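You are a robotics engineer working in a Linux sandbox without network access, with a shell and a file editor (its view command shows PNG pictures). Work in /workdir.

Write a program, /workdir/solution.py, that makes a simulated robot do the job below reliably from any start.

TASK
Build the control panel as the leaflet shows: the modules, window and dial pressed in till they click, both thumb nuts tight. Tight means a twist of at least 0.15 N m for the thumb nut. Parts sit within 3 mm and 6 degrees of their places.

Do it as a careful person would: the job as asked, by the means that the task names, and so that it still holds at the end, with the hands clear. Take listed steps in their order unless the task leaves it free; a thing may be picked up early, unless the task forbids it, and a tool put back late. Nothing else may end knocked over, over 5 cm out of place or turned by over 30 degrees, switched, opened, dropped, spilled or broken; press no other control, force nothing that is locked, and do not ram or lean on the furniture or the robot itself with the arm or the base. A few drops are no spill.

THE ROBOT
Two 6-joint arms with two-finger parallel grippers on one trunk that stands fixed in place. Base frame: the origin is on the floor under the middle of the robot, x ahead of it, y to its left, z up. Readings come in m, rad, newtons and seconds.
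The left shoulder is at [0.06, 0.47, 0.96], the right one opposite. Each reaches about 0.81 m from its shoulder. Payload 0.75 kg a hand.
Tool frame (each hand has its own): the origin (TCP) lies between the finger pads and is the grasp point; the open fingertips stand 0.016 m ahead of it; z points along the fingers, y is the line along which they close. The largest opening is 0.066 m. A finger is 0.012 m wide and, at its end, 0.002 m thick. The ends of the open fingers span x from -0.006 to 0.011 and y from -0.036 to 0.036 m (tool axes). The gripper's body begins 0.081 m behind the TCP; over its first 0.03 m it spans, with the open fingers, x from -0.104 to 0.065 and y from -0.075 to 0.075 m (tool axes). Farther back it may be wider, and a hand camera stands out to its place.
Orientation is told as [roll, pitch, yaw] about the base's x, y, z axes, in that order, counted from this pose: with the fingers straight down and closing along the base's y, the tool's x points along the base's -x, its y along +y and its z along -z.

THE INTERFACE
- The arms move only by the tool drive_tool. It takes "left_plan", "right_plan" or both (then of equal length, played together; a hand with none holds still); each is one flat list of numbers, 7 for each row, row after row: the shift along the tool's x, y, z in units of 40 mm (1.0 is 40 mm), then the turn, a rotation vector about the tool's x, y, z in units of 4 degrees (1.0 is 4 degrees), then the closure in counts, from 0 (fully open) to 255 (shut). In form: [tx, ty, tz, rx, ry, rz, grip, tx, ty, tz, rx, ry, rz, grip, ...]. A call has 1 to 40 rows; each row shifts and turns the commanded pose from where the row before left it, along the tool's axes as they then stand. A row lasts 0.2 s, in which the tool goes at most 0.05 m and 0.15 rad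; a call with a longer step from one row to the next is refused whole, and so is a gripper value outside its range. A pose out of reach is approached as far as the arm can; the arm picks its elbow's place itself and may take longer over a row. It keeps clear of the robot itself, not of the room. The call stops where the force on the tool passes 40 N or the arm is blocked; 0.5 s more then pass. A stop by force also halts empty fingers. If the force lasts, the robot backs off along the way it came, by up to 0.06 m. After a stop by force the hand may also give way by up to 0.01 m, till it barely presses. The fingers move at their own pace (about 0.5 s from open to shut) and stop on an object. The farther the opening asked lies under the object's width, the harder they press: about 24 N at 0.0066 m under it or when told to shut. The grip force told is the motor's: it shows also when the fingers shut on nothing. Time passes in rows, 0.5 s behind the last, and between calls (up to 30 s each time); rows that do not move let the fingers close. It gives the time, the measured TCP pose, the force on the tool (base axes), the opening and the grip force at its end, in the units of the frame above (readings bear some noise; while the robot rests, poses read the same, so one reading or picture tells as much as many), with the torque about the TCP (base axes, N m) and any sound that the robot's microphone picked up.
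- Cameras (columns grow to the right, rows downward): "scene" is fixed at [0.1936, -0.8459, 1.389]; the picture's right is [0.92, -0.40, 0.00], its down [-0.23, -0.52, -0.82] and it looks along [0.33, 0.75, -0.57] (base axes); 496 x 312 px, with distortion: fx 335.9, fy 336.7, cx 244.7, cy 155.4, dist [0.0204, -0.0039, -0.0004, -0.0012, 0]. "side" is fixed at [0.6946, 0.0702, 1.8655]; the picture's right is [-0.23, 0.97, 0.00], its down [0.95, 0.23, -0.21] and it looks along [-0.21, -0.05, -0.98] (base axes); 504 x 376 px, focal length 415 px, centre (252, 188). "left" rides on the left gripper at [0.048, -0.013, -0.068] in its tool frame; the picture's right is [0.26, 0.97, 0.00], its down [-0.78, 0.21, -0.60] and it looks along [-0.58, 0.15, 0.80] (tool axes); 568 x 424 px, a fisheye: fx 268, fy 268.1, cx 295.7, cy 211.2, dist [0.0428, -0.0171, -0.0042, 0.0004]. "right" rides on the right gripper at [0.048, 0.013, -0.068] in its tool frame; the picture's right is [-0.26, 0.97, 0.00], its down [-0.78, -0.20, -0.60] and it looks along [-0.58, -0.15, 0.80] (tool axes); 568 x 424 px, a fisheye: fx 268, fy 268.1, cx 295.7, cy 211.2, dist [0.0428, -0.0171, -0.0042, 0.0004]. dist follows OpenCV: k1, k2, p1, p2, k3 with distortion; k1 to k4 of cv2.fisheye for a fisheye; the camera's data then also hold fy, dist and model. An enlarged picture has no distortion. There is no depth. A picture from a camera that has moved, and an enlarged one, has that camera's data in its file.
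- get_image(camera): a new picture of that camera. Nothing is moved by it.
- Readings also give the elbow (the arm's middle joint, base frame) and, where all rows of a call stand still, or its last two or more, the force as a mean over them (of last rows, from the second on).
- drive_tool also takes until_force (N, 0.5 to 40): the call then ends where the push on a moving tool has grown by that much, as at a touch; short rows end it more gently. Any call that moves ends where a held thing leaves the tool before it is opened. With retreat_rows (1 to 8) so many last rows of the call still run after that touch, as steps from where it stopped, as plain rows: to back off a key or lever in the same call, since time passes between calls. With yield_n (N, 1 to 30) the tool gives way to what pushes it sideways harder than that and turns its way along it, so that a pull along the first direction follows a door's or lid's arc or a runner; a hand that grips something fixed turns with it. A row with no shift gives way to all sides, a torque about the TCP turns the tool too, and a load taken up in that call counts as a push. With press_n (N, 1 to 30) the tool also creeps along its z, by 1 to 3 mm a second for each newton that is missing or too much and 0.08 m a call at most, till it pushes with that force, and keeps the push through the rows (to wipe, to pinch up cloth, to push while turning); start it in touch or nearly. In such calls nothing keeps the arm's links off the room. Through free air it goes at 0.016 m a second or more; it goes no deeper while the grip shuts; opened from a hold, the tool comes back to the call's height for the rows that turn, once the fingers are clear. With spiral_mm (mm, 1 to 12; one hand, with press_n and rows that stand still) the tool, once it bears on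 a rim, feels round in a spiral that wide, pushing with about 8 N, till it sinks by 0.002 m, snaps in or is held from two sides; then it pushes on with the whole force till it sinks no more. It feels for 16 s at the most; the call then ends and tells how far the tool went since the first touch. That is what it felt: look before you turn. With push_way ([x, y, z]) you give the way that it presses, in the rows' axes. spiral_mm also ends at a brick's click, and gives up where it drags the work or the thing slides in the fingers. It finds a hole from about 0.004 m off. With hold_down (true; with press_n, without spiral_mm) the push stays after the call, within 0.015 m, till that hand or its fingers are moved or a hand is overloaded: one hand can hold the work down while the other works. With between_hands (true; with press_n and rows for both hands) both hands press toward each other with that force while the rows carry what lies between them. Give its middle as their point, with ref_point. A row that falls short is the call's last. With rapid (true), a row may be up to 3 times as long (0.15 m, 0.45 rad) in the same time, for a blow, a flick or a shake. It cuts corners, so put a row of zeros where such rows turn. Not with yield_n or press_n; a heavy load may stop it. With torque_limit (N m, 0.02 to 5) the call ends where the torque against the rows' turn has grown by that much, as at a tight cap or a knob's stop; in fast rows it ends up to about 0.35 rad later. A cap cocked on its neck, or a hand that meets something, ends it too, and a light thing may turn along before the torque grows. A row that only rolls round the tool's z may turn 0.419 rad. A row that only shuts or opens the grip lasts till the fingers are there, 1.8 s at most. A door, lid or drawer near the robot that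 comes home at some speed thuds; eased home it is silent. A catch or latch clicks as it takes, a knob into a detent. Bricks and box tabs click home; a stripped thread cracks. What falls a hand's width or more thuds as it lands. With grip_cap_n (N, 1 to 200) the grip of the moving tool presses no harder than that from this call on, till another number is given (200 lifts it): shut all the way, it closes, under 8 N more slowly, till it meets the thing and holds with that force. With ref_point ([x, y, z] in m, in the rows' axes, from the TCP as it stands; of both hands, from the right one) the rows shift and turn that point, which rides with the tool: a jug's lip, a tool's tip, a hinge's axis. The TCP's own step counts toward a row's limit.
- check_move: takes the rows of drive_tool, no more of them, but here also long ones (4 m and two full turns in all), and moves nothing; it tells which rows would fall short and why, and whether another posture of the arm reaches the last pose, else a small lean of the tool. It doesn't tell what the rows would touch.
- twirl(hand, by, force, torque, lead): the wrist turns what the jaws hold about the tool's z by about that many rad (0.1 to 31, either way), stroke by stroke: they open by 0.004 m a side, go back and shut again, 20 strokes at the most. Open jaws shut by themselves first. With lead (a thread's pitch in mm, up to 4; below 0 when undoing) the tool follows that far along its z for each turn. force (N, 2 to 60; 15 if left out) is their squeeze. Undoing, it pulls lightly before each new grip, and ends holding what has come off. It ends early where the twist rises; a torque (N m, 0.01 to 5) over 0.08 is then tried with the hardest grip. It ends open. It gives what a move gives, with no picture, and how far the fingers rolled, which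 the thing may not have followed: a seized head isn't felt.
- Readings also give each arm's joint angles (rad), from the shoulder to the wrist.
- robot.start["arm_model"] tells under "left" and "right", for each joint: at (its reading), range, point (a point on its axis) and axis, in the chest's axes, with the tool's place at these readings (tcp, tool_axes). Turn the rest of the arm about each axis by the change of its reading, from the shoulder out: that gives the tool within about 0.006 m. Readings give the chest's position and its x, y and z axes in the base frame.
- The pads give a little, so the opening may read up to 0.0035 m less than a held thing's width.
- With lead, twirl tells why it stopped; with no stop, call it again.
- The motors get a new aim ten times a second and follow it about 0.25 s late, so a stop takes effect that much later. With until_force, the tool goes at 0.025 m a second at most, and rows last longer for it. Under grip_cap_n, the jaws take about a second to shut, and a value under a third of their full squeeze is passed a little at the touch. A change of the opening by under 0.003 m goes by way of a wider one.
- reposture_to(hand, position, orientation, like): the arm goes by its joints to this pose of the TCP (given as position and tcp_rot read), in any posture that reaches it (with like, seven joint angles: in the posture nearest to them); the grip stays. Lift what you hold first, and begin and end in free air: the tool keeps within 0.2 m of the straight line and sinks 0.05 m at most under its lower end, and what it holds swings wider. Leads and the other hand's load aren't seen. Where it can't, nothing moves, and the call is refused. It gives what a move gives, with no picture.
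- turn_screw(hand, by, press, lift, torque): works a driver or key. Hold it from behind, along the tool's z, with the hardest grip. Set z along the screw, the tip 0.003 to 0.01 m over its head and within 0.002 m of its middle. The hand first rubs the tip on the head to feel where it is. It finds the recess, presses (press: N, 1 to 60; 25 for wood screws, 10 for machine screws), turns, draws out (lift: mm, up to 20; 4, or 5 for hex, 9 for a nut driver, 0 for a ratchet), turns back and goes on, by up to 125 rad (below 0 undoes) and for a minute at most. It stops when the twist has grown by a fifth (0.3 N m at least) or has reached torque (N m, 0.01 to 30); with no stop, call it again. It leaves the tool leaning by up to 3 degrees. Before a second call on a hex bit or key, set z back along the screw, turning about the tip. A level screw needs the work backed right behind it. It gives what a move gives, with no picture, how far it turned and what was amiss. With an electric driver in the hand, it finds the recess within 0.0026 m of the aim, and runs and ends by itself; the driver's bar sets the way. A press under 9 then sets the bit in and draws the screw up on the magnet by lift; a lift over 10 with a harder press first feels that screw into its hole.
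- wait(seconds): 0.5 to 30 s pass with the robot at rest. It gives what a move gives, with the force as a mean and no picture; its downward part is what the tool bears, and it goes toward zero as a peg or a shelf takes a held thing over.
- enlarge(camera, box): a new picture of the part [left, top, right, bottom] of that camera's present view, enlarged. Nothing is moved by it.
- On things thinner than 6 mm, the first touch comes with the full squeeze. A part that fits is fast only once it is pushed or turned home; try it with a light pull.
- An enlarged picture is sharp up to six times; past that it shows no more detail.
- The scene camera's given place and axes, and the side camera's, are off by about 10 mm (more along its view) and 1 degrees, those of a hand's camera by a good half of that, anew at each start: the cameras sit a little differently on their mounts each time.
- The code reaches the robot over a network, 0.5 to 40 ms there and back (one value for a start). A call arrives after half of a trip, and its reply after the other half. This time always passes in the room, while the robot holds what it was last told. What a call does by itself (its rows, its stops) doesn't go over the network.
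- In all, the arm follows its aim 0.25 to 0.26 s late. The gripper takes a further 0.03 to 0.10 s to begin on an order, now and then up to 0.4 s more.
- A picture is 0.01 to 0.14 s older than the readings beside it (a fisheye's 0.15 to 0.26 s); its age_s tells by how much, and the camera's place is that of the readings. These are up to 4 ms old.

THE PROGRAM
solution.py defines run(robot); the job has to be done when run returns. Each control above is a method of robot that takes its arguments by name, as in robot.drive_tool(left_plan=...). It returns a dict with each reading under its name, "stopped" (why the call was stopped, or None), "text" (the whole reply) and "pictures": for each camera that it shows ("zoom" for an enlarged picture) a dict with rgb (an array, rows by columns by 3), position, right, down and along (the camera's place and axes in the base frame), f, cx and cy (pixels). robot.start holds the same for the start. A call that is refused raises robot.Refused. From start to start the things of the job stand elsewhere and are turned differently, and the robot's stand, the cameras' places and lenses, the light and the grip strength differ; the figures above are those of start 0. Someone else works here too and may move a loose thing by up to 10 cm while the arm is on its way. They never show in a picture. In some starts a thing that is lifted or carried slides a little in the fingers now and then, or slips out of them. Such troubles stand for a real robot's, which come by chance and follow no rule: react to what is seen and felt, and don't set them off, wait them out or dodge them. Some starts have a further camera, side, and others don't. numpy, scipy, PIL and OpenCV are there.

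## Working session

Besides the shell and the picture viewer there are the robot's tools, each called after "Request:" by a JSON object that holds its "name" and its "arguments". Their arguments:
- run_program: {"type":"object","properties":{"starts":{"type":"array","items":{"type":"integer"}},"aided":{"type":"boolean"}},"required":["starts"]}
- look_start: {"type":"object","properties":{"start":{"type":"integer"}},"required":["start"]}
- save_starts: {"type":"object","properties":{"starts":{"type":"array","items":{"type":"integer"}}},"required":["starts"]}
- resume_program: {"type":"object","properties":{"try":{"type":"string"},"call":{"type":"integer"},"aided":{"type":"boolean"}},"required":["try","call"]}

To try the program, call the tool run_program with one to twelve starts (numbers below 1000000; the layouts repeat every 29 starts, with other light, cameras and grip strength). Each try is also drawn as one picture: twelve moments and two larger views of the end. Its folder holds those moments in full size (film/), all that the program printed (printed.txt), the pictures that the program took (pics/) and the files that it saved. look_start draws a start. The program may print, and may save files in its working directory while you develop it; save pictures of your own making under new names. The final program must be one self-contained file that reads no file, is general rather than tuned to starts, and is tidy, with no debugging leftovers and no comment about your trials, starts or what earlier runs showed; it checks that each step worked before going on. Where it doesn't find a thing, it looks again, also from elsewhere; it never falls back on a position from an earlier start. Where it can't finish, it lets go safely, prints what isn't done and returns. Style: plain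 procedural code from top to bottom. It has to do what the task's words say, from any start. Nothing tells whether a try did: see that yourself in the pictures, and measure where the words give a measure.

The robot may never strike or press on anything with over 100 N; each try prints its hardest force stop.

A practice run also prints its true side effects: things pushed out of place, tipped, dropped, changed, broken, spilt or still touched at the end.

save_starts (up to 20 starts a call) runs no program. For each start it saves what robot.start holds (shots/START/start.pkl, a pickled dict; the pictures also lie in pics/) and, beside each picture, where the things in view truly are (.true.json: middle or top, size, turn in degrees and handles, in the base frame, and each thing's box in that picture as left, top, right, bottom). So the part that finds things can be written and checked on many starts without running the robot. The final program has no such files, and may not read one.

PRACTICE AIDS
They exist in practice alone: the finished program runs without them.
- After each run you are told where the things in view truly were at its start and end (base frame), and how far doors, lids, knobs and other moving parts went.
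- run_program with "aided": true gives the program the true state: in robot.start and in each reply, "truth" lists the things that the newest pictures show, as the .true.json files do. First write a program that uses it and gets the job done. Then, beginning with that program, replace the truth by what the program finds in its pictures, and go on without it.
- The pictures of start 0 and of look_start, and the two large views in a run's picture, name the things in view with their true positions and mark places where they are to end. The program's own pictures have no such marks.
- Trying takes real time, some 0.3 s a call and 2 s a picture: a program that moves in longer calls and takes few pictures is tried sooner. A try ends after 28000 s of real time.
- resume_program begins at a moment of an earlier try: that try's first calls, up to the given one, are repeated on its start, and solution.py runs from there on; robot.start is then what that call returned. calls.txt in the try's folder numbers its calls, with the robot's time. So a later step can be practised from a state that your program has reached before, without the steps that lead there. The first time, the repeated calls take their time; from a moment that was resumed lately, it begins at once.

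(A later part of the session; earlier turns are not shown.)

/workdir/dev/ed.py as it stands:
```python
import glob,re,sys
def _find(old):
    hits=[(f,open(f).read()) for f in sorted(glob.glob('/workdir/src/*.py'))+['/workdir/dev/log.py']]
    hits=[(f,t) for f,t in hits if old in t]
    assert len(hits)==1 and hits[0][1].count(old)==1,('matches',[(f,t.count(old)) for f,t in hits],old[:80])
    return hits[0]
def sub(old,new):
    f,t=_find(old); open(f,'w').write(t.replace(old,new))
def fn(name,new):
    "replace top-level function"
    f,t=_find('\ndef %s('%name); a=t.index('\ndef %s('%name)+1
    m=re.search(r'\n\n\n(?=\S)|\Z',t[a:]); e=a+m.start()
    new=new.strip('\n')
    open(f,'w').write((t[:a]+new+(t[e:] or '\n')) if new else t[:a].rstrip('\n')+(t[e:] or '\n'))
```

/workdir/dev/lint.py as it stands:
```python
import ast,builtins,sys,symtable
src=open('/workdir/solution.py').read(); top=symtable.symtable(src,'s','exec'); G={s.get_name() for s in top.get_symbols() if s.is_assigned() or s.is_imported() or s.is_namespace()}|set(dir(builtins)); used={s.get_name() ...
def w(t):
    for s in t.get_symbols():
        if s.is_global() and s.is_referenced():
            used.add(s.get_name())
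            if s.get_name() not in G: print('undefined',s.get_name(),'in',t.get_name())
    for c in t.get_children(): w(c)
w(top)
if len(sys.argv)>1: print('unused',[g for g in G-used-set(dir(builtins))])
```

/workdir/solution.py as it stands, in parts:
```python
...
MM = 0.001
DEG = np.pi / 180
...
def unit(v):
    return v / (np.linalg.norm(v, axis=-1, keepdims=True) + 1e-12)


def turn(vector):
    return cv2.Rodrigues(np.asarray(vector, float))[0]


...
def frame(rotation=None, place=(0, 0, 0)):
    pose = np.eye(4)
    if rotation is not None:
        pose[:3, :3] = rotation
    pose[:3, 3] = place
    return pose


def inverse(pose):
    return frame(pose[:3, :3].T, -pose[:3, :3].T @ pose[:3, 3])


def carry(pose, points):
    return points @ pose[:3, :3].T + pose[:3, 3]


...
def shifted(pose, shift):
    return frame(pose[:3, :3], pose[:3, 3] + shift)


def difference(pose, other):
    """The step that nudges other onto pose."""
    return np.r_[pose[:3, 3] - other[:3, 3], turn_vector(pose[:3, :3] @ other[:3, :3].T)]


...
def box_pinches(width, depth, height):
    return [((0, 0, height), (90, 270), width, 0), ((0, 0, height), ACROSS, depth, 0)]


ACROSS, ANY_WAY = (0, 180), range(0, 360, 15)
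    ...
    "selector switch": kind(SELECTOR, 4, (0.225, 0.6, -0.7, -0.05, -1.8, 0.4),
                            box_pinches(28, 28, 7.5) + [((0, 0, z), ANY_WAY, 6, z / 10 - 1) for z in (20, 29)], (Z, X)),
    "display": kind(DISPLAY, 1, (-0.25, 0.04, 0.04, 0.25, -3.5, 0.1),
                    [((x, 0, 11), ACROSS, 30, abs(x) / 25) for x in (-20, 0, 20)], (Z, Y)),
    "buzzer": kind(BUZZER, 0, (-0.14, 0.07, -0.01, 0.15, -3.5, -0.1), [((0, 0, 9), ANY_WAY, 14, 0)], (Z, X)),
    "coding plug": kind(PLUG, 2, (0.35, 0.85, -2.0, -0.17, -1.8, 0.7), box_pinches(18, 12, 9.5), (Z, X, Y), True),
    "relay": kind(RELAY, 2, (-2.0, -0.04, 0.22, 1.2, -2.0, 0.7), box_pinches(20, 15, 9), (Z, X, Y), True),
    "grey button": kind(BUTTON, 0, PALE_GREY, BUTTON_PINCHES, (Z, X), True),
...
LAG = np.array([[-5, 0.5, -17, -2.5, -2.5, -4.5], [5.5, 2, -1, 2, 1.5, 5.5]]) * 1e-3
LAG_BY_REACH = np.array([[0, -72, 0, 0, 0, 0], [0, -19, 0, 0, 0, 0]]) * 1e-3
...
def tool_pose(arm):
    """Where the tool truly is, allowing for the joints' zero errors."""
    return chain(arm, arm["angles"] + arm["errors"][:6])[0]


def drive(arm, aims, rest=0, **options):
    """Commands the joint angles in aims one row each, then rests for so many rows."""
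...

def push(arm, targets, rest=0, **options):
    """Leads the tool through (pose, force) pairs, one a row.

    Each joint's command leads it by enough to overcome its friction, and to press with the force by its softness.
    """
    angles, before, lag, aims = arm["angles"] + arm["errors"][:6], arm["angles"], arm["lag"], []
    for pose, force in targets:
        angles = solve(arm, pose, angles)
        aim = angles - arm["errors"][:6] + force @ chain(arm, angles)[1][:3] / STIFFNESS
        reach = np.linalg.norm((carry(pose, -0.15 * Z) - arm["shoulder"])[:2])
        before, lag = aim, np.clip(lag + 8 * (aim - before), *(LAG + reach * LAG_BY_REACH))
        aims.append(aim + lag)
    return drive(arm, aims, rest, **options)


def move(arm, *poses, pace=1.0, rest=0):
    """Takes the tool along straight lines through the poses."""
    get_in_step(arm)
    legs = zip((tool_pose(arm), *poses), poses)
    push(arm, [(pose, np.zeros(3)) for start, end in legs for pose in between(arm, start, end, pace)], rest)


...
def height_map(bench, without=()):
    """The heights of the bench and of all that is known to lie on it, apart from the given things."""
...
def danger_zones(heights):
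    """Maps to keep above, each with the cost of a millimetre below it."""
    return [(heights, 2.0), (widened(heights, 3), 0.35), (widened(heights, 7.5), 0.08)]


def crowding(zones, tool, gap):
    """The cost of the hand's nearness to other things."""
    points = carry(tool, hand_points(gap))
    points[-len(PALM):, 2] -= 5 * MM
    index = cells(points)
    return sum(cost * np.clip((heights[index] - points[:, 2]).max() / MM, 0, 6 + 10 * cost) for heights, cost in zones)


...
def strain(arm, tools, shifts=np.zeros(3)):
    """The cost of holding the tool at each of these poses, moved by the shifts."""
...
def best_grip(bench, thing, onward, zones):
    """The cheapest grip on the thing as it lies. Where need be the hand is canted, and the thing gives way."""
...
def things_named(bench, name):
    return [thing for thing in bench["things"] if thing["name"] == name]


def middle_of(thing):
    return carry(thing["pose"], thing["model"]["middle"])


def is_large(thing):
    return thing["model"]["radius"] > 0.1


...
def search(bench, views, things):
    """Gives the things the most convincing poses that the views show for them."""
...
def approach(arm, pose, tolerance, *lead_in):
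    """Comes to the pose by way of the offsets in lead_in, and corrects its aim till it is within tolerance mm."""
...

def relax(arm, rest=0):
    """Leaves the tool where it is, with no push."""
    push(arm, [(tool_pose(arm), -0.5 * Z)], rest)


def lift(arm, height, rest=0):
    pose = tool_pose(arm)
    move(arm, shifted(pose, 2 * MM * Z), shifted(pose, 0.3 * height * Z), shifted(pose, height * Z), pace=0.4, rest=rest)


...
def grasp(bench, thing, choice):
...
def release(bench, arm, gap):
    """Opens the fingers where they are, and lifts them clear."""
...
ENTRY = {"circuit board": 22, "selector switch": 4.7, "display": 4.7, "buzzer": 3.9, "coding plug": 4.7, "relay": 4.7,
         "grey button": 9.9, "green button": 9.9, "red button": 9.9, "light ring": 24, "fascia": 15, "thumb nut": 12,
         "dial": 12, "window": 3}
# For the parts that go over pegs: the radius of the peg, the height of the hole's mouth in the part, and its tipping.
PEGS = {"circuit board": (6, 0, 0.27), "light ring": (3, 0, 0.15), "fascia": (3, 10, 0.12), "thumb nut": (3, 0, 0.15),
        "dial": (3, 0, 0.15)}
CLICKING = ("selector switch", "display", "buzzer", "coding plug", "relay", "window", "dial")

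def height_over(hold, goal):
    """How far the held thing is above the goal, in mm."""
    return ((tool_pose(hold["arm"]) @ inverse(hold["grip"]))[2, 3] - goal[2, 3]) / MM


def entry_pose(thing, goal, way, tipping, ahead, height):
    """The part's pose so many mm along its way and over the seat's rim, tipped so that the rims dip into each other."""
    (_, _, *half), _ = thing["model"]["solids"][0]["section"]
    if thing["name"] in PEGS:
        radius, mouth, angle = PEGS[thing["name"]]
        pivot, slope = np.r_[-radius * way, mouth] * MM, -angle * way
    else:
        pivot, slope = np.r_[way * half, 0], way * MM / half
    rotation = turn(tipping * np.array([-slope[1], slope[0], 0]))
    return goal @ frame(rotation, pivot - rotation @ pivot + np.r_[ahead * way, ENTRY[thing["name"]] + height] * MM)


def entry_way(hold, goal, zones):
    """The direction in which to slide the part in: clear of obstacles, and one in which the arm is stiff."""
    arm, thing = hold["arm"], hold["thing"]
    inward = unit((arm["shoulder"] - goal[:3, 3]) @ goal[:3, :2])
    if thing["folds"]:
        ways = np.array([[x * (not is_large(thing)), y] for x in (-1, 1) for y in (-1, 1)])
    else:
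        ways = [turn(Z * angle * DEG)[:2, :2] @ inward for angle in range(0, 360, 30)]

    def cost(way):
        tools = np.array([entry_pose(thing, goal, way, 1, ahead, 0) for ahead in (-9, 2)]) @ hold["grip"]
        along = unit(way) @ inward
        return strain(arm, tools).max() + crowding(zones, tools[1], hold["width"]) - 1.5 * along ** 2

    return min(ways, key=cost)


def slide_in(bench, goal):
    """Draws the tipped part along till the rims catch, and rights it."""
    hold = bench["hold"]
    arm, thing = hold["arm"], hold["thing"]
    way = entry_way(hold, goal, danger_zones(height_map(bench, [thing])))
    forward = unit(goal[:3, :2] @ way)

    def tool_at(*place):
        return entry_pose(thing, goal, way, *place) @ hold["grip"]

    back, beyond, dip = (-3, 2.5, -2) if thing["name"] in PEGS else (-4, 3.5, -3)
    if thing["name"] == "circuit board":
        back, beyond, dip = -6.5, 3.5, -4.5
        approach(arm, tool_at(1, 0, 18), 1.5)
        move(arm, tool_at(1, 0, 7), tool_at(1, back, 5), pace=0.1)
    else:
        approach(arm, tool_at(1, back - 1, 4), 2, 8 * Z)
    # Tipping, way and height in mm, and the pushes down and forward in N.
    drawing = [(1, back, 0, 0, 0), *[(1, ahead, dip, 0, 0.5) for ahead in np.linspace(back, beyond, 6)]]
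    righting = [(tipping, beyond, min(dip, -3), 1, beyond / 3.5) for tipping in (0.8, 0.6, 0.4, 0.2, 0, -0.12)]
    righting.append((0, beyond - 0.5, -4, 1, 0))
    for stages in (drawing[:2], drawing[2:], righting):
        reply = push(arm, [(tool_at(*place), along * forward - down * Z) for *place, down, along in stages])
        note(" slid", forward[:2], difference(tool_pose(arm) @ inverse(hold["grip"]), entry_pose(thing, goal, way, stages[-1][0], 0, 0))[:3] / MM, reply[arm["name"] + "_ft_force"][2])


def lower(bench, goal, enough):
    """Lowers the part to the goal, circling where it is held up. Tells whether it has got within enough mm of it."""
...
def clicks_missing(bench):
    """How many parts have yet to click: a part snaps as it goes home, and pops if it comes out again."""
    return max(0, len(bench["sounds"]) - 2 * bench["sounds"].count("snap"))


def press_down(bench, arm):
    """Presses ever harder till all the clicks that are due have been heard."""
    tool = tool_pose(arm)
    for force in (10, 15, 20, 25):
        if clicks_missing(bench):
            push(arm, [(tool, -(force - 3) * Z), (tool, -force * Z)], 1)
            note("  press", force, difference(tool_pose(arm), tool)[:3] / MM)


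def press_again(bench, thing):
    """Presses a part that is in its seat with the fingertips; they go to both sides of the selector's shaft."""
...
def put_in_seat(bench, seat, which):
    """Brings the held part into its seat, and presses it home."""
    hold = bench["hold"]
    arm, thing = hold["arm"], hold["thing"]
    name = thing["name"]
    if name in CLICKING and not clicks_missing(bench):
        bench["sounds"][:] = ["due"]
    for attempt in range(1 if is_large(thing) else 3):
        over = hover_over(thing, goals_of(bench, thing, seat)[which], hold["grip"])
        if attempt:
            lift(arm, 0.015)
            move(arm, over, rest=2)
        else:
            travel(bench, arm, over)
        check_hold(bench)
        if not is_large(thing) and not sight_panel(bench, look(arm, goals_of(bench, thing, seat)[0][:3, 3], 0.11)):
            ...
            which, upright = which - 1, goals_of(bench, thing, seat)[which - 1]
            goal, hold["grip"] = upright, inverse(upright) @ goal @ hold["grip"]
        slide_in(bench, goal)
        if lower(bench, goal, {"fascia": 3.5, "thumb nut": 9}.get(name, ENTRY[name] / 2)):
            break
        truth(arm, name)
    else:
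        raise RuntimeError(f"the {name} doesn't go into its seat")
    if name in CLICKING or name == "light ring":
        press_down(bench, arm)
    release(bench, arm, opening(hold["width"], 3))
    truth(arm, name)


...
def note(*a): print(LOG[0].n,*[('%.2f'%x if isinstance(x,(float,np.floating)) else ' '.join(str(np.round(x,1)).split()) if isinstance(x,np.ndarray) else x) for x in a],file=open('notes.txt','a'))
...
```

```bash
cd /workdir
cd dev; python3 - <<'E'
from ed import *
fn('relax','''def relax(arm, rest=0):
    """Leaves the tool where it is, each joint's command in the middle of its play."""
    drive(arm, [arm["angles"] + play_of(arm, tool_pose(arm)).mean(0)], rest)
''')
sub('''def push(arm, targets, rest=0, **options):''','''def play_of(arm, pose):
    return LAG + LAG_BY_REACH * np.linalg.norm((carry(pose, -0.15 * Z) - arm["shoulder"])[:2])


def push(arm, targets, rest=0, **options):''')
sub('''        reach = np.linalg.norm((carry(pose, -0.15 * Z) - arm["shoulder"])[:2])
        before, lag = aim, np.clip(lag + 8 * (aim - before), *(LAG + reach * LAG_BY_REACH))''','''        before, lag = aim, np.clip(lag + 8 * (aim - before), *play_of(arm, pose))''')
sub('''[((0, 0, 9), ANY_WAY, 14, 0)], (Z, X)),''','''[((0, 0, 11), ANY_WAY, 14, 0)], (Z, X)),''')
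sub('box_pinches(18, 12, 9.5)','box_pinches(18, 12, 11.5)')
sub('box_pinches(20, 15, 9)','box_pinches(20, 15, 11)')
sub('box_pinches(28, 28, 7.5)','box_pinches(28, 28, 9)')
sub('''# For the parts that go over pegs: the radius of the peg, the height of the hole's mouth in the part, and its tipping.
PEGS = {"circuit board": (6, 0, 0.27), "light ring": (3, 0, 0.15), "fascia": (3, 10, 0.12), "thumb nut": (3, 0, 0.15),
        "dial": (3, 0, 0.15)}
''','''# For the large parts: the radius of the posts, the height of the holes' mouths in the part, and its tipping.
POSTS = {"circuit board": (6, 0, 0.27), "fascia": (3, 10, 0.12)}
ON_SHAFT = ("light ring", "dial")
# Where a small part is tried on its seat after each look, in mm toward the shoulder and sideways.
TRIES = [[(0.5, 0), (2.2, 0), (-1.2, 0)], [(0.5, 0), (1.2, 1.7), (1.2, -1.7), (3.7, 0)],
         [(-0.7, 1.7), (-0.7, -1.7), (-2.7, 0), (3, 1.7), (3, -1.7)]]
''')
fn('entry_pose','''def entry_pose(thing, goal, way, tipping, ahead, height):
    """A large part's pose so many mm along its way and over the posts' tops, tipped so that they dip into its holes."""
    radius, mouth, angle = POSTS[thing["name"]]
    pivot, rotation = (mouth * Z - radius * way * Y) * MM, turn(tipping * angle * way * X)
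    return goal @ frame(rotation, pivot - rotation @ pivot + (ahead * way * Y + (ENTRY[thing["name"]] + height) * Z) * MM)
''')
fn('entry_way','')
fn('slide_in','''def slide_in(bench, goal):
    """Draws a large part along, tipped, till the posts catch in its holes, then rights and lowers it."""
    hold = bench["hold"]
    arm, thing = hold["arm"], hold["thing"]
    zones = danger_zones(height_map(bench, [thing]))

    def tool_at(way, *place):
        return entry_pose(thing, goal, way, *place) @ hold["grip"]

    way = min((-1, 1), key=lambda way: max(strain(arm, tool_at(way, 1, ahead, 0)) for ahead in (-9, 2))
              + crowding(zones, tool_at(way, 1, 2, 0), hold["width"]))
    if thing["name"] == "circuit board":
        back, beyond, dip = -6.5, 3.5, -4.5
        approach(arm, tool_at(way, 1, 0, 18), 1.5)
        move(arm, tool_at(way, 1, 0, 7), tool_at(way, 1, back, 5), pace=0.1)
    else:
        back, beyond, dip = -3, 2.5, -2
        approach(arm, tool_at(way, 1, back - 1, 4), 2, 8 * Z)
    # Tipping, way and height in mm, and the pushes down and forward in N.
    drawing = [(1, back, 0, 0, 0), *[(1, ahead, dip, 0, 0.5) for ahead in np.linspace(back, beyond, 6)]]
    righting = [(tipping, beyond, min(dip, -3), 1, beyond / 3.5) for tipping in (0.8, 0.6, 0.4, 0.2, 0, -0.12)]
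    righting.append((0, beyond - 0.5, -4, 1, 0))
    for stages in (drawing[:2], drawing[2:], righting):
        push(arm, [(tool_at(way, *place), along * way * goal[:3, 1] - down * Z) for *place, down, along in stages])
        note(" slid", way * goal[:2, 1], difference(tool_pose(arm) @ inverse(hold["grip"]), entry_pose(thing, goal, way, stages[-1][0], 0, 0))[:3] / MM, 0)
    return sink(bench, goal, tool_pose(arm), 0.5) < (11 if thing["name"] == "circuit board" else 3.5)
''')
fn('lower','''def sink(bench, goal, tool, enough):
    """Lowers the part bit by bit to enough mm over the goal, wriggling it where it is held up. Gives the height reached."""
    hold = bench["hold"]
    arm, name = hold["arm"], hold["thing"]["name"]
    step, radius, patience = (3, 1.2, 3) if name in POSTS else (1.5, 0.6, 2) if name in ON_SHAFT else (1.8, 0.8, 3)
    height, stalls = height_over(hold, goal), 0
    while height > enough and stalls <= patience and (clicks_missing(bench) or name not in CLICKING):
        tool = frame(tool[:3, :3], np.where([height < ENTRY[name] - 2] * 2 + [True], tool_pose(arm)[:3, 3], tool[:3, 3]))
        angles = np.linspace(0, 2 * np.pi, 4 + 2 * stalls if stalls else 0)
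        circle = np.c_[np.cos(angles), np.sin(angles), 0 * angles]
        push(arm, [(shifted(tool, (radius * stalls * way - step * Z) * MM), stalls * (0.2 * way - 1.1 * Z))
                   for way in [*circle, np.zeros(3)]], 1)
        before, height = height, height_over(hold, goal)
        note("  down", stalls, difference(tool_pose(arm) @ inverse(hold["grip"]), goal)[:3] / MM - ENTRY[name] * Z)
        stalls = stalls + 1 if before - height < 0.6 else 0
    return height


def feel_in(bench, goal, tries):
    """Tries a small part on its seat here and there, till it goes in."""
    hold = bench["hold"]
    arm, name = hold["arm"], hold["thing"]["name"]
    inward = unit((arm["shoulder"] - goal[:3, 3]) * [1, 1, 0])
    for k, (x, y) in enumerate(tries):
        tool = shifted(goal @ hold["grip"], (x * inward + y * np.cross(Z, inward) + (ENTRY[name] + 2.5) * Z) * MM)
        if k:
            lift(arm, 0.006)
        approach(arm, tool, 1, 3 * Z if k else 7 * Z)
        height = sink(bench, goal, tool, ENTRY[name] - 5.5 if name in ON_SHAFT else 5 if name == "thumb nut" else 0.5)
        note(" try", name, x, y, "lean", int(np.arccos(-tool[2, 2]) / DEG), height - ENTRY[name], bench["sounds"])
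        if ENTRY[name] - height > min(0.6 * ENTRY[name], 5.5) or name in CLICKING and not clicks_missing(bench):
            return True
        if name in ON_SHAFT and "pop" in bench["sounds"]:
            raise RuntimeError("the selector switch has come loose")
    return False
''')
sub('''    for attempt in range(1 if is_large(thing) else 3):''','''    for attempt, tries in enumerate(TRIES[:1] if is_large(thing) else TRIES):''')
sub('''        slide_in(bench, goal)
        if lower(bench, goal, {"fascia": 3.5, "thumb nut": 9}.get(name, ENTRY[name] / 2)):
            break''','''        if slide_in(bench, goal) if is_large(thing) else feel_in(bench, goal, tries):
            break''')
sub('''    if name in CLICKING or name == "light ring":
        press_down(bench, arm)''','''    if name in CLICKING and name != "dial":
        press_down(bench, arm, 10)''')
fn('press_down','''def press_down(bench, arm, most):
    """Presses ever harder, up to most N, till all the clicks that are due have been heard."""
    for force in (2, 4, 7, 10, 15, 20):
        if clicks_missing(bench) and force <= most:
            tool = tool_pose(arm)
            push(arm, [(tool, -0.7 * force * Z), (tool, -force * Z)], 1)
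            note("  press", force, difference(tool_pose(arm), tool)[:3] / MM)
''')
sub('''        press_down(bench, arm)
        lift(arm, 0.035)''','''        press_down(bench, arm, 20)
        relax(arm)
        lift(arm, 0.035)''')
E
cd ..; cat build.sh; cat > dev/e18.py <<'E'

real_fit=fit_part
def state(arm):
    T={t['name']:t for t in arm['robot'].get_image(camera='side' if 'side' in arm['robot'].start['pictures'] else 'scene')['truth']}
    return ' '.join('%s%d/%d'%(k.split()[-1][:2],round((T[k]['foot_top_z'][0]-.749)*1e3),T[k]['tilt']) for k in T if re.search('board|selector',k))
def press_home(bench,part):
    if part['name']=='light ring' and clicks_missing(bench): part=things_named(bench,'selector switch')[0]
    if part['name'] in CLICKING and clicks_missing(bench): press_again(bench,part)
def fit_part(bench,number):
    if number==14 and int(bench['arms'][0]['robot'].start['left_position'][0]*1e4)%2: return
    real_fit(bench,number)
    if number==17:
        dial=things_named(bench,'dial')[0]
        with suppress(RuntimeError):
            choice = best_grip(bench, dial, np.zeros((2,1)), danger_zones(height_map(bench, [dial]))); arm=choice['arm']; note('X GRASP',bench['sounds']); grasp(bench,dial,choice)
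            t=tool_pose(arm); note('X PULL',state(arm))
            for h in (2,4,6):
                move(arm,shifted(t,h*MM*Z),rest=2); note('X PULLED',difference(tool_pose(arm),t)[2]/MM,state(arm))
            move(arm,shifted(t,3*MM*Z),t,shifted(t,-MM*Z),rest=1); note('X BACK',state(arm)); t=tool_pose(arm)
            for f in (5,10,20,28):
                push(arm,[(t,-.7*f*Z),(t,-f*Z)],2); note('X PRESS',f,difference(tool_pose(arm),t)[2]/MM,state(arm))
            relax(arm); t=tool_pose(arm); c=middle_of(dial)
            move(arm,shifted(t,2*MM*Z),shifted(t,5*MM*Z),rest=2); note('X UP',state(arm)); move(arm,shifted(t,2*MM*Z),t,shifted(t,-MM*Z),rest=1)
            for a in (8,16,24,8,0):
                R=turn(a*DEG*Z); push(arm,[(frame(R,c-R@c)@t,-12*Z)],1); note('X TWIST',a)
            relax(arm); move(arm,shifted(t,2*MM*Z),shifted(t,6*MM*Z),rest=2); note('X UP',state(arm)); move(arm,shifted(t,2*MM*Z),t,rest=1)
            release(bench,arm,choice['gap'])
ONLY=[0,1,5,13,14,17]
E
sh build.sh; cat dev/e18.py >> solution.py
```

```text
cd /workdir; cat src/*.py dev/log.py > solution.py; echo "ONLY=${1:-range(19)}" >> solution.py; python3 -c "import solution"; python3 dev/lint.py
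```

Request:
{"name": "run_program", "arguments": {"starts": [2,3,6,8,10,12,15,22,23,24,26,27], "aided": true}}

```text
start 2: the program ran to its end; ended at 609 s after 434 calls; force stops 0; side effects: none; picture: runs/030_start2/film.png
truly, at the start (base frame, m): panel housing middle [0.557, -0.035, 0.771], turned -90.0 degrees; circuit board middle [0.427, 0.0, 0.767], turned 83.0 degrees; grey push button middle [0.563, 0.401, 0.764], turned -154.0 degrees; grey push button middle [0.569, 0.255, 0.764], turned 50.0 degrees; grey push button middle [0.352, 0.352, 0.764], turned 137.0 degrees; grey push button middle [0.423, 0.394, 0.764], turned 166.0 degrees; green push button middle [0.338, -0.016, 0.764], turned -42.0 degrees; red push button middle [0.623, 0.293, 0.764], turned -62.0 degrees; light ring middle [0.4, 0.447, 0.745], turned -97.0 degrees; fascia middle [0.633, -0.39, 0.761], turned 49.0 degrees; display module middle [0.379, 0.212, 0.758], turned 30.0 degrees; selector switch middle [0.555, 0.158, 0.767], turned 48.0 degrees; relay middle [0.493, 0.24, 0.757], turned 93.0 degrees; relay middle [0.516, 0.358, 0.757], turned 36.0 degrees; coding plug middle [0.615, 0.182, 0.757], turned 11.0 degrees; buzzer middle [0.502, 0.18, 0.756], turned -104.0 degrees
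truly, at the end (base frame, m): panel housing middle [0.529, -0.03, 0.771], turned -95.0 degrees; circuit board middle [0.529, -0.03, 0.766], turned -95.0 degrees; grey push button middle [0.563, 0.401, 0.764], turned -154.0 degrees; grey push button middle [0.569, 0.255, 0.764], turned 50.0 degrees; grey push button middle [0.352, 0.352, 0.764], turned 137.0 degrees; grey push button middle [0.423, 0.394, 0.764], turned 166.0 degrees; green push button middle [0.338, -0.016, 0.764], turned -42.0 degrees; red push button middle [0.623, 0.293, 0.764], turned -62.0 degrees; light ring middle [0.537, 0.055, 0.778], turned 161.0 degrees; fascia middle [0.53, -0.031, 0.775], turned -95.0 degrees; display module middle [0.379, 0.212, 0.758], turned 30.0 degrees; selector switch middle [0.536, 0.056, 0.779], turned 86.0 degrees; relay middle [0.567, 0.09, 0.767], turned -95.0 degrees; relay middle [0.516, 0.358, 0.757], turned 36.0 degrees; coding plug middle [0.615, 0.182, 0.757], turned 11.0 degrees; buzzer middle [0.502, 0.18, 0.756], turned -104.0 degrees

start 3: the program ran to its end; ended at 381 s after 285 calls; force stops 0; side effects: none; picture: runs/030_start3/film.png
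truly, at the start (base frame, m): panel housing middle [0.527, 0.202, 0.771], turned -90.0 degrees; circuit board middle [0.392, 0.206, 0.767], turned -90.0 degrees; grey push button middle [0.313, 0.589, 0.764], turned -159.0 degrees; grey push button middle [0.306, 0.548, 0.764], turned -28.0 degrees; grey push button middle [0.31, 0.372, 0.764], turned 176.0 degrees; grey push button middle [0.55, 0.624, 0.764], turned -59.0 degrees; green push button middle [0.606, 0.376, 0.764], turned -121.0 degrees; red push button middle [0.334, 0.509, 0.764], turned -179.0 degrees; light ring middle [0.575, 0.539, 0.754], turned -87.0 degrees; fascia middle [0.494, -0.046, 0.764], turned 0.0 degrees; display module middle [0.429, 0.621, 0.758], turned 82.0 degrees; selector switch middle [0.398, 0.525, 0.767], turned 101.0 degrees; relay middle [0.617, 0.201, 0.757], turned 49.0 degrees; relay middle [0.545, 0.435, 0.757], turned -136.0 degrees; coding plug middle [0.454, 0.402, 0.757], turned 165.0 degrees; buzzer middle [0.311, 0.416, 0.756], turned 149.0 degrees
truly, at the end (base frame, m): panel housing middle [0.519, 0.203, 0.771], turned -86.0 degrees; circuit board middle [0.519, 0.203, 0.766], turned -86.0 degrees; grey push button middle [0.313, 0.589, 0.764], turned -159.0 degrees; grey push button middle [0.306, 0.548, 0.764], turned -28.0 degrees; grey push button middle [0.31, 0.372, 0.764], turned 176.0 degrees; grey push button middle [0.55, 0.624, 0.764], turned -59.0 degrees; green push button middle [0.606, 0.376, 0.764], turned -121.0 degrees; red push button middle [0.334, 0.509, 0.764], turned -179.0 degrees; light ring middle [0.513, 0.288, 0.777], turned -12.0 degrees; fascia middle [0.494, -0.046, 0.764], turned 0.0 degrees; display module middle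 [0.429, 0.621, 0.758], turned 82.0 degrees; selector switch middle [0.513, 0.288, 0.778], turned 94.0 degrees; relay middle [0.617, 0.201, 0.757], turned 49.0 degrees; relay middle [0.538, 0.326, 0.767], turned -86.0 degrees; coding plug middle [0.454, 0.402, 0.757], turned 165.0 degrees; buzzer middle [0.311, 0.416, 0.756], turned 149.0 degrees

start 6: the program ran to its end; ended at 642 s after 454 calls; force stops 0; side effects: none; picture: runs/030_start6/film.png
truly, at the start (base frame, m): panel housing middle [0.498, -0.048, 0.771], turned -91.0 degrees; circuit board middle [0.363, -0.04, 0.767], turned -91.0 degrees; grey push button middle [0.394, 0.168, 0.764], turned 55.0 degrees; grey push button middle [0.293, 0.217, 0.764], turned -4.0 degrees; grey push button middle [0.358, 0.24, 0.764], turned 148.0 degrees; grey push button middle [0.518, 0.255, 0.764], turned -64.0 degrees; green push button middle [0.499, 0.166, 0.764], turned 119.0 degrees; red push button middle [0.367, 0.271, 0.764], turned -85.0 degrees; light ring middle [0.562, 0.311, 0.754], turned 27.0 degrees; fascia middle [0.421, -0.313, 0.76], turned -1.0 degrees; display module middle [0.364, 0.316, 0.758], turned 6.0 degrees; selector switch middle [0.476, 0.373, 0.767], turned 96.0 degrees; relay middle [0.404, 0.398, 0.757], turned -32.0 degrees; relay middle [0.598, 0.123, 0.757], turned -172.0 degrees; coding plug middle [0.294, 0.361, 0.757], turned -22.0 degrees; buzzer middle [0.369, 0.382, 0.756], turned -101.0 degrees
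truly, at the end (base frame, m): panel housing middle [0.48, -0.049, 0.771], turned -89.0 degrees; circuit board middle [0.48, -0.05, 0.766], turned -89.0 degrees; grey push button middle [0.394, 0.168, 0.764], turned 55.0 degrees; grey push button middle [0.293, 0.217, 0.764], turned -4.0 degrees; grey push button middle [0.358, 0.24, 0.764], turned 148.0 degrees; grey push button middle [0.518, 0.255, 0.764], turned -64.0 degrees; green push button middle [0.499, 0.166, 0.764], turned 119.0 degrees; red push button middle [0.367, 0.271, 0.764], turned -85.0 degrees; light ring middle [0.481, 0.031, 0.781], turned 25.0 degrees; fascia middle [0.421, -0.313, 0.76], turned -1.0 degrees; display module middle [0.364, 0.316, 0.758], turned 6.0 degrees; selector switch middle [0.481, 0.031, 0.782], turned 89.0 degrees; relay middle [0.404, 0.398, 0.757], turned -32.0 degrees; relay middle [0.505, 0.073, 0.767], turned 90.0 degrees; coding plug middle [0.294, 0.361, 0.757], turned -22.0 degrees; buzzer middle [0.369, 0.382, 0.756], turned -101.0 degrees

start 8: the program ran to its end; ended at 486 s after 350 calls; force stops 0; side effects: none; picture: runs/030_start8/film.png
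truly, at the start (base frame, m): panel housing middle [0.557, -0.035, 0.771], turned -90.0 degrees; circuit board middle [0.441, -0.005, 0.767], turned -89.0 degrees; grey push button middle [0.567, 0.296, 0.764], turned 48.0 degrees; grey push button middle [0.652, 0.067, 0.764], turned -135.0 degrees; grey push button middle [0.642, 0.358, 0.764], turned -150.0 degrees; grey push button middle [0.504, 0.313, 0.764], turned -4.0 degrees; green push button middle [0.522, 0.255, 0.764], turned 35.0 degrees; red push button middle [0.637, 0.281, 0.764], turned -69.0 degrees; light ring middle [0.584, 0.378, 0.754], turned 147.0 degrees; fascia middle [0.522, -0.283, 0.764], turned 0.0 degrees; display module middle [0.408, 0.392, 0.758], turned 169.0 degrees; selector switch middle [0.469, 0.304, 0.767], turned -96.0 degrees; relay middle [0.354, 0.097, 0.757], turned 119.0 degrees; relay middle [0.647, 0.129, 0.757], turned -47.0 degrees; coding plug middle [0.511, 0.428, 0.748], turned -37.0 degrees; buzzer middle [0.535, 0.348, 0.756], turned 79.0 degrees
truly, at the end (base frame, m): panel housing middle [0.528, -0.04, 0.771], turned -98.0 degrees; circuit board middle [0.529, -0.04, 0.766], turned -98.0 degrees; grey push button middle [0.567, 0.296, 0.764], turned 48.0 degrees; grey push button middle [0.652, 0.067, 0.764], turned -136.0 degrees; grey push button middle [0.642, 0.358, 0.764], turned -150.0 degrees; grey push button middle [0.504, 0.313, 0.764], turned -4.0 degrees; green push button middle [0.522, 0.255, 0.764], turned 35.0 degrees; red push button middle [0.637, 0.281, 0.764], turned -69.0 degrees; light ring middle [0.54, 0.044, 0.78], turned -127.0 degrees; fascia middle [0.529, -0.04, 0.775], turned -98.0 degrees; display module middle [0.408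, 0.392, 0.758], turned 169.0 degrees; selector switch middle [0.54, 0.045, 0.781], turned 171.0 degrees; relay middle [0.354, 0.097, 0.757], turned 119.0 degrees; relay middle [0.572, 0.077, 0.767], turned -98.0 degrees; coding plug middle [0.511, 0.428, 0.748], turned -37.0 degrees; buzzer middle [0.535, 0.348, 0.756], turned 79.0 degrees

start 10: the program ran to its end; ended at 829 s after 601 calls; force stops 0; side effects: none; picture: runs/030_start10/film.png
truly, at the start (base frame, m): panel housing middle [0.557, -0.035, 0.771], turned -90.0 degrees; circuit board middle [0.422, -0.03, 0.767], turned -90.0 degrees; grey push button middle [0.47, 0.32, 0.764], turned 127.0 degrees; grey push button middle [0.638, 0.109, 0.764], turned -119.0 degrees; grey push button middle [0.666, 0.276, 0.764], turned 16.0 degrees; grey push button middle [0.348, 0.286, 0.764], turned 142.0 degrees; green push button middle [0.466, 0.367, 0.764], turned 11.0 degrees; red push button middle [0.524, 0.33, 0.764], turned 89.0 degrees; light ring middle [0.472, 0.428, 0.75], turned 174.0 degrees; fascia middle [0.522, -0.283, 0.764], turned 0.0 degrees; display module middle [0.403, 0.176, 0.758], turned 119.0 degrees; selector switch middle [0.627, 0.34, 0.767], turned 8.0 degrees; relay middle [0.559, 0.4, 0.757], turned -167.0 degrees; relay middle [0.651, 0.204, 0.757], turned 58.0 degrees; coding plug middle [0.366, 0.345, 0.757], turned 77.0 degrees; buzzer middle [0.415, 0.429, 0.747], turned 0.0 degrees
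truly, at the end (base frame, m): panel housing middle [0.525, -0.037, 0.771], turned -94.0 degrees; circuit board middle [0.525, -0.037, 0.766], turned -94.0 degrees; grey push button middle [0.47, 0.32, 0.764], turned 127.0 degrees; grey push button middle [0.638, 0.109, 0.764], turned -119.0 degrees; grey push button middle [0.666, 0.276, 0.764], turned 16.0 degrees; grey push button middle [0.348, 0.286, 0.764], turned 142.0 degrees; green push button middle [0.466, 0.367, 0.764], turned 11.0 degrees; red push button middle [0.524, 0.33, 0.764], turned 89.0 degrees; light ring middle [0.53, 0.048, 0.78], turned 170.0 degrees; fascia middle [0.525, -0.038, 0.775], turned -93.0 degrees; display module middle [0.403, 0.176, 0.758], turned 119.0 degrees; selector switch middle [0.531, 0.048, 0.781], turned -5.0 degrees; relay middle [0.559, 0.4, 0.757], turned -167.0 degrees; relay middle [0.56, 0.083, 0.767], turned 86.0 degrees; coding plug middle [0.366, 0.345, 0.757], turned 77.0 degrees; buzzer middle [0.415, 0.429, 0.747], turned 0.0 degrees

start 12: the program ran to its end; ended at 909 s after 680 calls; force stops 0; side effects: none; picture: runs/030_start12/film.png
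truly, at the start (base frame, m): panel housing middle [0.537, -0.176, 0.771], turned -86.0 degrees; circuit board middle [0.402, -0.18, 0.767], turned -86.0 degrees; grey push button middle [0.333, -0.213, 0.764], turned -37.0 degrees; grey push button middle [0.338, 0.107, 0.764], turned -14.0 degrees; grey push button middle [0.317, 0.006, 0.764], turned -122.0 degrees; grey push button middle [0.562, 0.202, 0.764], turned 89.0 degrees; green push button middle [0.446, 0.137, 0.764], turned -133.0 degrees; red push button middle [0.568, 0.158, 0.764], turned -77.0 degrees; light ring middle [0.469, 0.262, 0.754], turned 32.0 degrees; fascia middle [0.658, -0.573, 0.758], turned 101.0 degrees; display module middle [0.592, 0.061, 0.758], turned 107.0 degrees; selector switch middle [0.406, 0.218, 0.767], turned -163.0 degrees; relay middle [0.323, 0.06, 0.757], turned 5.0 degrees; relay middle [0.523, 0.149, 0.757], turned 139.0 degrees; coding plug middle [0.483, 0.167, 0.757], turned 75.0 degrees; buzzer middle [0.326, -0.076, 0.756], turned 6.0 degrees
truly, at the end (base frame, m): panel housing middle [0.519, -0.182, 0.771], turned -76.0 degrees; circuit board middle [0.519, -0.183, 0.766], turned -76.0 degrees; grey push button middle [0.333, -0.213, 0.764], turned -37.0 degrees; grey push button middle [0.338, 0.107, 0.764], turned -14.0 degrees; grey push button middle [0.317, 0.006, 0.764], turned -122.0 degrees; grey push button middle [0.562, 0.202, 0.764], turned 89.0 degrees; green push button middle [0.446, 0.137, 0.764], turned -133.0 degrees; red push button middle [0.568, 0.158, 0.764], turned -77.0 degrees; light ring middle [0.498, -0.1, 0.778], turned 96.0 degrees; fascia middle [0.658, -0.573, 0.758], turned 101.0 degrees; display module middle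 [0.592, 0.061, 0.758], turned 107.0 degrees; selector switch middle [0.498, -0.1, 0.779], turned -165.0 degrees; relay middle [0.323, 0.06, 0.757], turned 5.0 degrees; relay middle [0.514, -0.058, 0.767], turned 104.0 degrees; coding plug middle [0.483, 0.167, 0.757], turned 75.0 degrees; buzzer middle [0.326, -0.076, 0.756], turned 6.0 degrees

start 15: the program ran to its end; ended at 713 s after 500 calls; force stops 0; side effects: none; picture: runs/030_start15/film.png
truly, at the start (base frame, m): panel housing middle [0.507, -0.085, 0.771], turned -90.0 degrees; circuit board middle [0.372, -0.08, 0.767], turned -90.0 degrees; grey push button middle [0.604, -0.087, 0.764], turned -85.0 degrees; grey push button middle [0.441, 0.27, 0.764], turned 19.0 degrees; grey push button middle [0.382, 0.107, 0.764], turned 75.0 degrees; grey push button middle [0.58, 0.033, 0.764], turned -24.0 degrees; green push button middle [0.365, 0.308, 0.764], turned -100.0 degrees; red push button middle [0.585, 0.186, 0.764], turned 74.0 degrees; light ring middle [0.449, 0.339, 0.754], turned 64.0 degrees; fascia middle [0.472, -0.333, 0.764], turned 0.0 degrees; display module middle [0.338, 0.198, 0.758], turned -30.0 degrees; selector switch middle [0.521, 0.332, 0.767], turned -131.0 degrees; relay middle [0.504, 0.113, 0.757], turned 79.0 degrees; relay middle [0.321, 0.133, 0.757], turned -92.0 degrees; coding plug middle [0.392, 0.421, 0.748], turned 87.0 degrees; buzzer middle [0.295, 0.067, 0.756], turned 168.0 degrees
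truly, at the end (base frame, m): panel housing middle [0.497, -0.088, 0.771], turned -87.0 degrees; circuit board middle [0.497, -0.089, 0.766], turned -87.0 degrees; grey push button middle [0.604, -0.087, 0.764], turned -85.0 degrees; grey push button middle [0.441, 0.27, 0.764], turned 19.0 degrees; grey push button middle [0.382, 0.107, 0.764], turned 75.0 degrees; grey push button middle [0.58, 0.033, 0.764], turned -24.0 degrees; green push button middle [0.365, 0.308, 0.764], turned -100.0 degrees; red push button middle [0.585, 0.186, 0.764], turned 74.0 degrees; light ring middle [0.492, -0.004, 0.777], turned -10.0 degrees; fascia middle [0.497, -0.088, 0.775], turned -87.0 degrees; display module middle [0.338, 0.198, 0.758], turned -30.0 degrees; selector switch middle [0.492, -0.004, 0.778], turned -85.0 degrees; relay middle [0.517, 0.035, 0.767], turned 93.0 degrees; relay middle [0.321, 0.133, 0.757], turned -92.0 degrees; coding plug middle [0.392, 0.421, 0.748], turned 87.0 degrees; buzzer middle [0.295, 0.067, 0.756], turned 168.0 degrees

start 22: the program ran to its end; ended at 605 s after 405 calls; force stops 0; side effects: none; picture: runs/030_start22/film.png
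truly, at the start (base frame, m): panel housing middle [0.496, -0.132, 0.771], turned -89.0 degrees; circuit board middle [0.361, -0.13, 0.767], turned -89.0 degrees; grey push button middle [0.355, 0.22, 0.764], turned -161.0 degrees; grey push button middle [0.388, 0.283, 0.764], turned 44.0 degrees; grey push button middle [0.502, 0.212, 0.764], turned 13.0 degrees; grey push button middle [0.324, 0.083, 0.764], turned -172.0 degrees; green push button middle [0.274, -0.046, 0.764], turned -143.0 degrees; red push button middle [0.577, -0.144, 0.764], turned 110.0 degrees; light ring middle [0.47, 0.284, 0.754], turned -117.0 degrees; fascia middle [0.467, -0.381, 0.764], turned 1.0 degrees; display module middle [0.55, 0.304, 0.758], turned -92.0 degrees; selector switch middle [0.338, 0.14, 0.767], turned 60.0 degrees; relay middle [0.441, 0.126, 0.757], turned -175.0 degrees; relay middle [0.375, 0.083, 0.757], turned 8.0 degrees; coding plug middle [0.273, 0.261, 0.757], turned 27.0 degrees; buzzer middle [0.56, 0.219, 0.756], turned -23.0 degrees
truly, at the end (base frame, m): panel housing middle [0.487, -0.126, 0.771], turned -87.0 degrees; circuit board middle [0.487, -0.126, 0.766], turned -88.0 degrees; grey push button middle [0.355, 0.22, 0.764], turned -161.0 degrees; grey push button middle [0.388, 0.283, 0.764], turned 44.0 degrees; grey push button middle [0.502, 0.212, 0.764], turned 13.0 degrees; grey push button middle [0.324, 0.083, 0.764], turned -172.0 degrees; green push button middle [0.274, -0.046, 0.764], turned -143.0 degrees; red push button middle [0.577, -0.144, 0.764], turned 110.0 degrees; light ring middle [0.484, -0.041, 0.777], turned -68.0 degrees; fascia middle [0.488, -0.126, 0.775], turned -87.0 degrees; display module middle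 [0.55, 0.304, 0.758], turned -92.0 degrees; selector switch middle [0.483, -0.041, 0.778], turned 1.0 degrees; relay middle [0.509, -0.003, 0.767], turned 92.0 degrees; relay middle [0.375, 0.083, 0.757], turned 8.0 degrees; coding plug middle [0.273, 0.261, 0.757], turned 27.0 degrees; buzzer middle [0.56, 0.219, 0.756], turned -23.0 degrees

start 23: the program ran to its end; ended at 940 s after 638 calls; force stops 0; side effects: none; picture: runs/030_start23/film.png
truly, at the start (base frame, m): panel housing middle [0.569, -0.044, 0.771], turned -91.0 degrees; circuit board middle [0.434, -0.037, 0.767], turned -91.0 degrees; grey push button middle [0.476, 0.146, 0.764], turned -42.0 degrees; grey push button middle [0.477, 0.273, 0.764], turned -135.0 degrees; grey push button middle [0.368, 0.281, 0.764], turned -95.0 degrees; grey push button middle [0.395, 0.223, 0.764], turned -120.0 degrees; green push button middle [0.649, 0.067, 0.764], turned -44.0 degrees; red push button middle [0.407, 0.371, 0.764], turned -128.0 degrees; light ring middle [0.525, 0.359, 0.754], turned 102.0 degrees; fascia middle [0.531, -0.291, 0.764], turned -1.0 degrees; display module middle [0.393, 0.162, 0.758], turned 173.0 degrees; selector switch middle [0.619, 0.414, 0.765], turned 147.0 degrees; relay middle [0.654, 0.228, 0.757], turned 126.0 degrees; relay middle [0.523, 0.309, 0.757], turned 144.0 degrees; coding plug middle [0.465, 0.306, 0.757], turned -50.0 degrees; buzzer middle [0.617, 0.355, 0.756], turned 121.0 degrees
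truly, at the end (base frame, m): panel housing middle [0.532, -0.061, 0.771], turned -87.0 degrees; circuit board middle [0.531, -0.06, 0.766], turned -87.0 degrees; grey push button middle [0.476, 0.146, 0.764], turned -42.0 degrees; grey push button middle [0.477, 0.273, 0.764], turned -135.0 degrees; grey push button middle [0.368, 0.281, 0.764], turned -95.0 degrees; grey push button middle [0.395, 0.223, 0.764], turned -120.0 degrees; green push button middle [0.649, 0.067, 0.764], turned -44.0 degrees; red push button middle [0.407, 0.371, 0.764], turned -128.0 degrees; light ring middle [0.525, 0.022, 0.78], turned -18.0 degrees; fascia middle [0.531, -0.291, 0.764], turned -1.0 degrees; display module middle [0.393, 0.162, 0.758], turned 173.0 degrees; selector switch middle [0.525, 0.021, 0.781], turned -1.0 degrees; relay middle [0.553, 0.063, 0.767], turned 94.0 degrees; relay middle [0.523, 0.309, 0.757], turned 144.0 degrees; coding plug middle [0.465, 0.306, 0.757], turned -50.0 degrees; buzzer middle [0.617, 0.355, 0.756], turned 121.0 degrees

start 24: the program ran to its end; ended at 1098 s after 802 calls; force stops 0; side effects: none; picture: runs/030_start24/film.png
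truly, at the start (base frame, m): panel housing middle [0.557, -0.035, 0.771], turned -90.0 degrees; circuit board middle [0.422, -0.03, 0.767], turned -90.0 degrees; grey push button middle [0.352, 0.256, 0.764], turned 125.0 degrees; grey push button middle [0.696, 0.233, 0.764], turned 46.0 degrees; grey push button middle [0.567, 0.41, 0.764], turned -133.0 degrees; grey push button middle [0.348, 0.003, 0.764], turned 109.0 degrees; green push button middle [0.642, 0.195, 0.764], turned 139.0 degrees; red push button middle [0.484, 0.472, 0.755], turned 51.0 degrees; light ring middle [0.635, 0.306, 0.754], turned -91.0 degrees; fascia middle [0.522, -0.283, 0.764], turned 0.0 degrees; display module middle [0.439, 0.217, 0.758], turned 77.0 degrees; selector switch middle [0.495, 0.234, 0.767], turned -10.0 degrees; relay middle [0.385, 0.354, 0.757], turned 55.0 degrees; relay middle [0.639, 0.06, 0.757], turned 31.0 degrees; coding plug middle [0.342, 0.066, 0.757], turned 127.0 degrees; buzzer middle [0.495, 0.414, 0.756], turned 37.0 degrees
truly, at the end (base frame, m): panel housing middle [0.526, -0.051, 0.771], turned -88.0 degrees; circuit board middle [0.526, -0.05, 0.766], turned -88.0 degrees; grey push button middle [0.352, 0.256, 0.764], turned 125.0 degrees; grey push button middle [0.696, 0.233, 0.764], turned 46.0 degrees; grey push button middle [0.567, 0.41, 0.764], turned -133.0 degrees; grey push button middle [0.348, 0.003, 0.764], turned 109.0 degrees; green push button middle [0.642, 0.195, 0.764], turned 139.0 degrees; red push button middle [0.484, 0.472, 0.755], turned 51.0 degrees; light ring middle [0.521, 0.036, 0.781], turned -42.0 degrees; fascia middle [0.526, -0.05, 0.775], turned -87.0 degrees; display module middle [0.439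, 0.217, 0.758], turned 77.0 degrees; selector switch middle [0.521, 0.037, 0.782], turned -164.0 degrees; relay middle [0.385, 0.354, 0.757], turned 55.0 degrees; relay middle [0.548, 0.073, 0.767], turned 91.0 degrees; coding plug middle [0.342, 0.066, 0.757], turned 127.0 degrees; buzzer middle [0.495, 0.414, 0.756], turned 37.0 degrees

start 26: the program ran to its end; ended at 695 s after 496 calls; force stops 0; side effects: none; picture: runs/030_start26/film.png
truly, at the start (base frame, m): panel housing middle [0.482, -0.069, 0.771], turned -91.0 degrees; circuit board middle [0.347, -0.061, 0.767], turned -91.0 degrees; grey push button middle [0.278, 0.273, 0.764], turned 124.0 degrees; grey push button middle [0.474, 0.222, 0.764], turned 146.0 degrees; grey push button middle [0.456, 0.38, 0.764], turned -148.0 degrees; grey push button middle [0.508, 0.206, 0.764], turned 44.0 degrees; green push button middle [0.285, 0.322, 0.764], turned -10.0 degrees; red push button middle [0.276, 0.156, 0.764], turned 124.0 degrees; light ring middle [0.363, 0.348, 0.754], turned 90.0 degrees; fascia middle [0.541, -0.467, 0.758], turned 86.0 degrees; display module middle [0.539, 0.332, 0.758], turned -93.0 degrees; selector switch middle [0.269, 0.03, 0.767], turned 91.0 degrees; relay middle [0.429, 0.122, 0.757], turned -90.0 degrees; relay middle [0.391, 0.132, 0.757], turned 33.0 degrees; coding plug middle [0.349, 0.285, 0.757], turned -154.0 degrees; buzzer middle [0.585, 0.239, 0.756], turned 146.0 degrees
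truly, at the end (base frame, m): panel housing middle [0.462, -0.072, 0.771], turned -99.0 degrees; circuit board middle [0.462, -0.073, 0.766], turned -99.0 degrees; grey push button middle [0.278, 0.273, 0.764], turned 124.0 degrees; grey push button middle [0.474, 0.222, 0.764], turned 146.0 degrees; grey push button middle [0.456, 0.38, 0.764], turned -148.0 degrees; grey push button middle [0.508, 0.206, 0.764], turned 44.0 degrees; green push button middle [0.285, 0.322, 0.764], turned -10.0 degrees; red push button middle [0.276, 0.156, 0.764], turned 124.0 degrees; light ring middle [0.475, 0.012, 0.777], turned -13.0 degrees; fascia middle [0.541, -0.467, 0.758], turned 86.0 degrees; display module middle [0.539, 0.332, 0.758], turned -93.0 degrees; selector switch middle [0.475, 0.012, 0.778], turned -98.0 degrees; relay middle [0.508, 0.044, 0.767], turned -99.0 degrees; relay middle [0.391, 0.132, 0.757], turned 33.0 degrees; coding plug middle [0.349, 0.285, 0.757], turned -154.0 degrees; buzzer middle [0.585, 0.239, 0.756], turned 146.0 degrees

start 27: the program ran to its end; ended at 433 s after 315 calls; force stops 0; side effects: none; picture: runs/030_start27/film.png
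truly, at the start (base frame, m): panel housing middle [0.522, -0.017, 0.771], turned -90.0 degrees; circuit board middle [0.387, -0.013, 0.767], turned -90.0 degrees; grey push button middle [0.606, 0.072, 0.764], turned 55.0 degrees; grey push button middle [0.423, 0.187, 0.764], turned -88.0 degrees; grey push button middle [0.311, 0.248, 0.764], turned -118.0 degrees; grey push button middle [0.323, 0.394, 0.764], turned 151.0 degrees; green push button middle [0.382, 0.386, 0.764], turned 161.0 degrees; red push button middle [0.523, 0.292, 0.764], turned 127.0 degrees; light ring middle [0.44, 0.387, 0.754], turned -124.0 degrees; fascia middle [0.489, -0.265, 0.764], turned 0.0 degrees; display module middle [0.629, 0.29, 0.758], turned 131.0 degrees; selector switch middle [0.588, 0.382, 0.767], turned 104.0 degrees; relay middle [0.346, 0.294, 0.757], turned 135.0 degrees; relay middle [0.387, 0.439, 0.754], turned 134.0 degrees; coding plug middle [0.491, 0.396, 0.757], turned 77.0 degrees; buzzer middle [0.474, 0.239, 0.756], turned 2.0 degrees
truly, at the end (base frame, m): panel housing middle [0.518, -0.021, 0.771], turned -91.0 degrees; circuit board middle [0.518, -0.021, 0.766], turned -91.0 degrees; grey push button middle [0.606, 0.072, 0.764], turned 55.0 degrees; grey push button middle [0.423, 0.187, 0.764], turned -88.0 degrees; grey push button middle [0.311, 0.248, 0.764], turned -118.0 degrees; grey push button middle [0.323, 0.394, 0.764], turned 151.0 degrees; green push button middle [0.382, 0.386, 0.764], turned 161.0 degrees; red push button middle [0.523, 0.292, 0.764], turned 127.0 degrees; light ring middle [0.52, 0.063, 0.776], turned -107.0 degrees; fascia middle [0.518, -0.022, 0.775], turned -91.0 degrees; display module middle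 [0.629, 0.29, 0.758], turned 131.0 degrees; selector switch middle [0.52, 0.064, 0.777], turned 88.0 degrees; relay middle [0.547, 0.1, 0.767], turned 89.0 degrees; relay middle [0.387, 0.439, 0.754], turned 134.0 degrees; coding plug middle [0.491, 0.396, 0.757], turned 77.0 degrees; buzzer middle [0.474, 0.239, 0.756], turned 2.0 degrees
```

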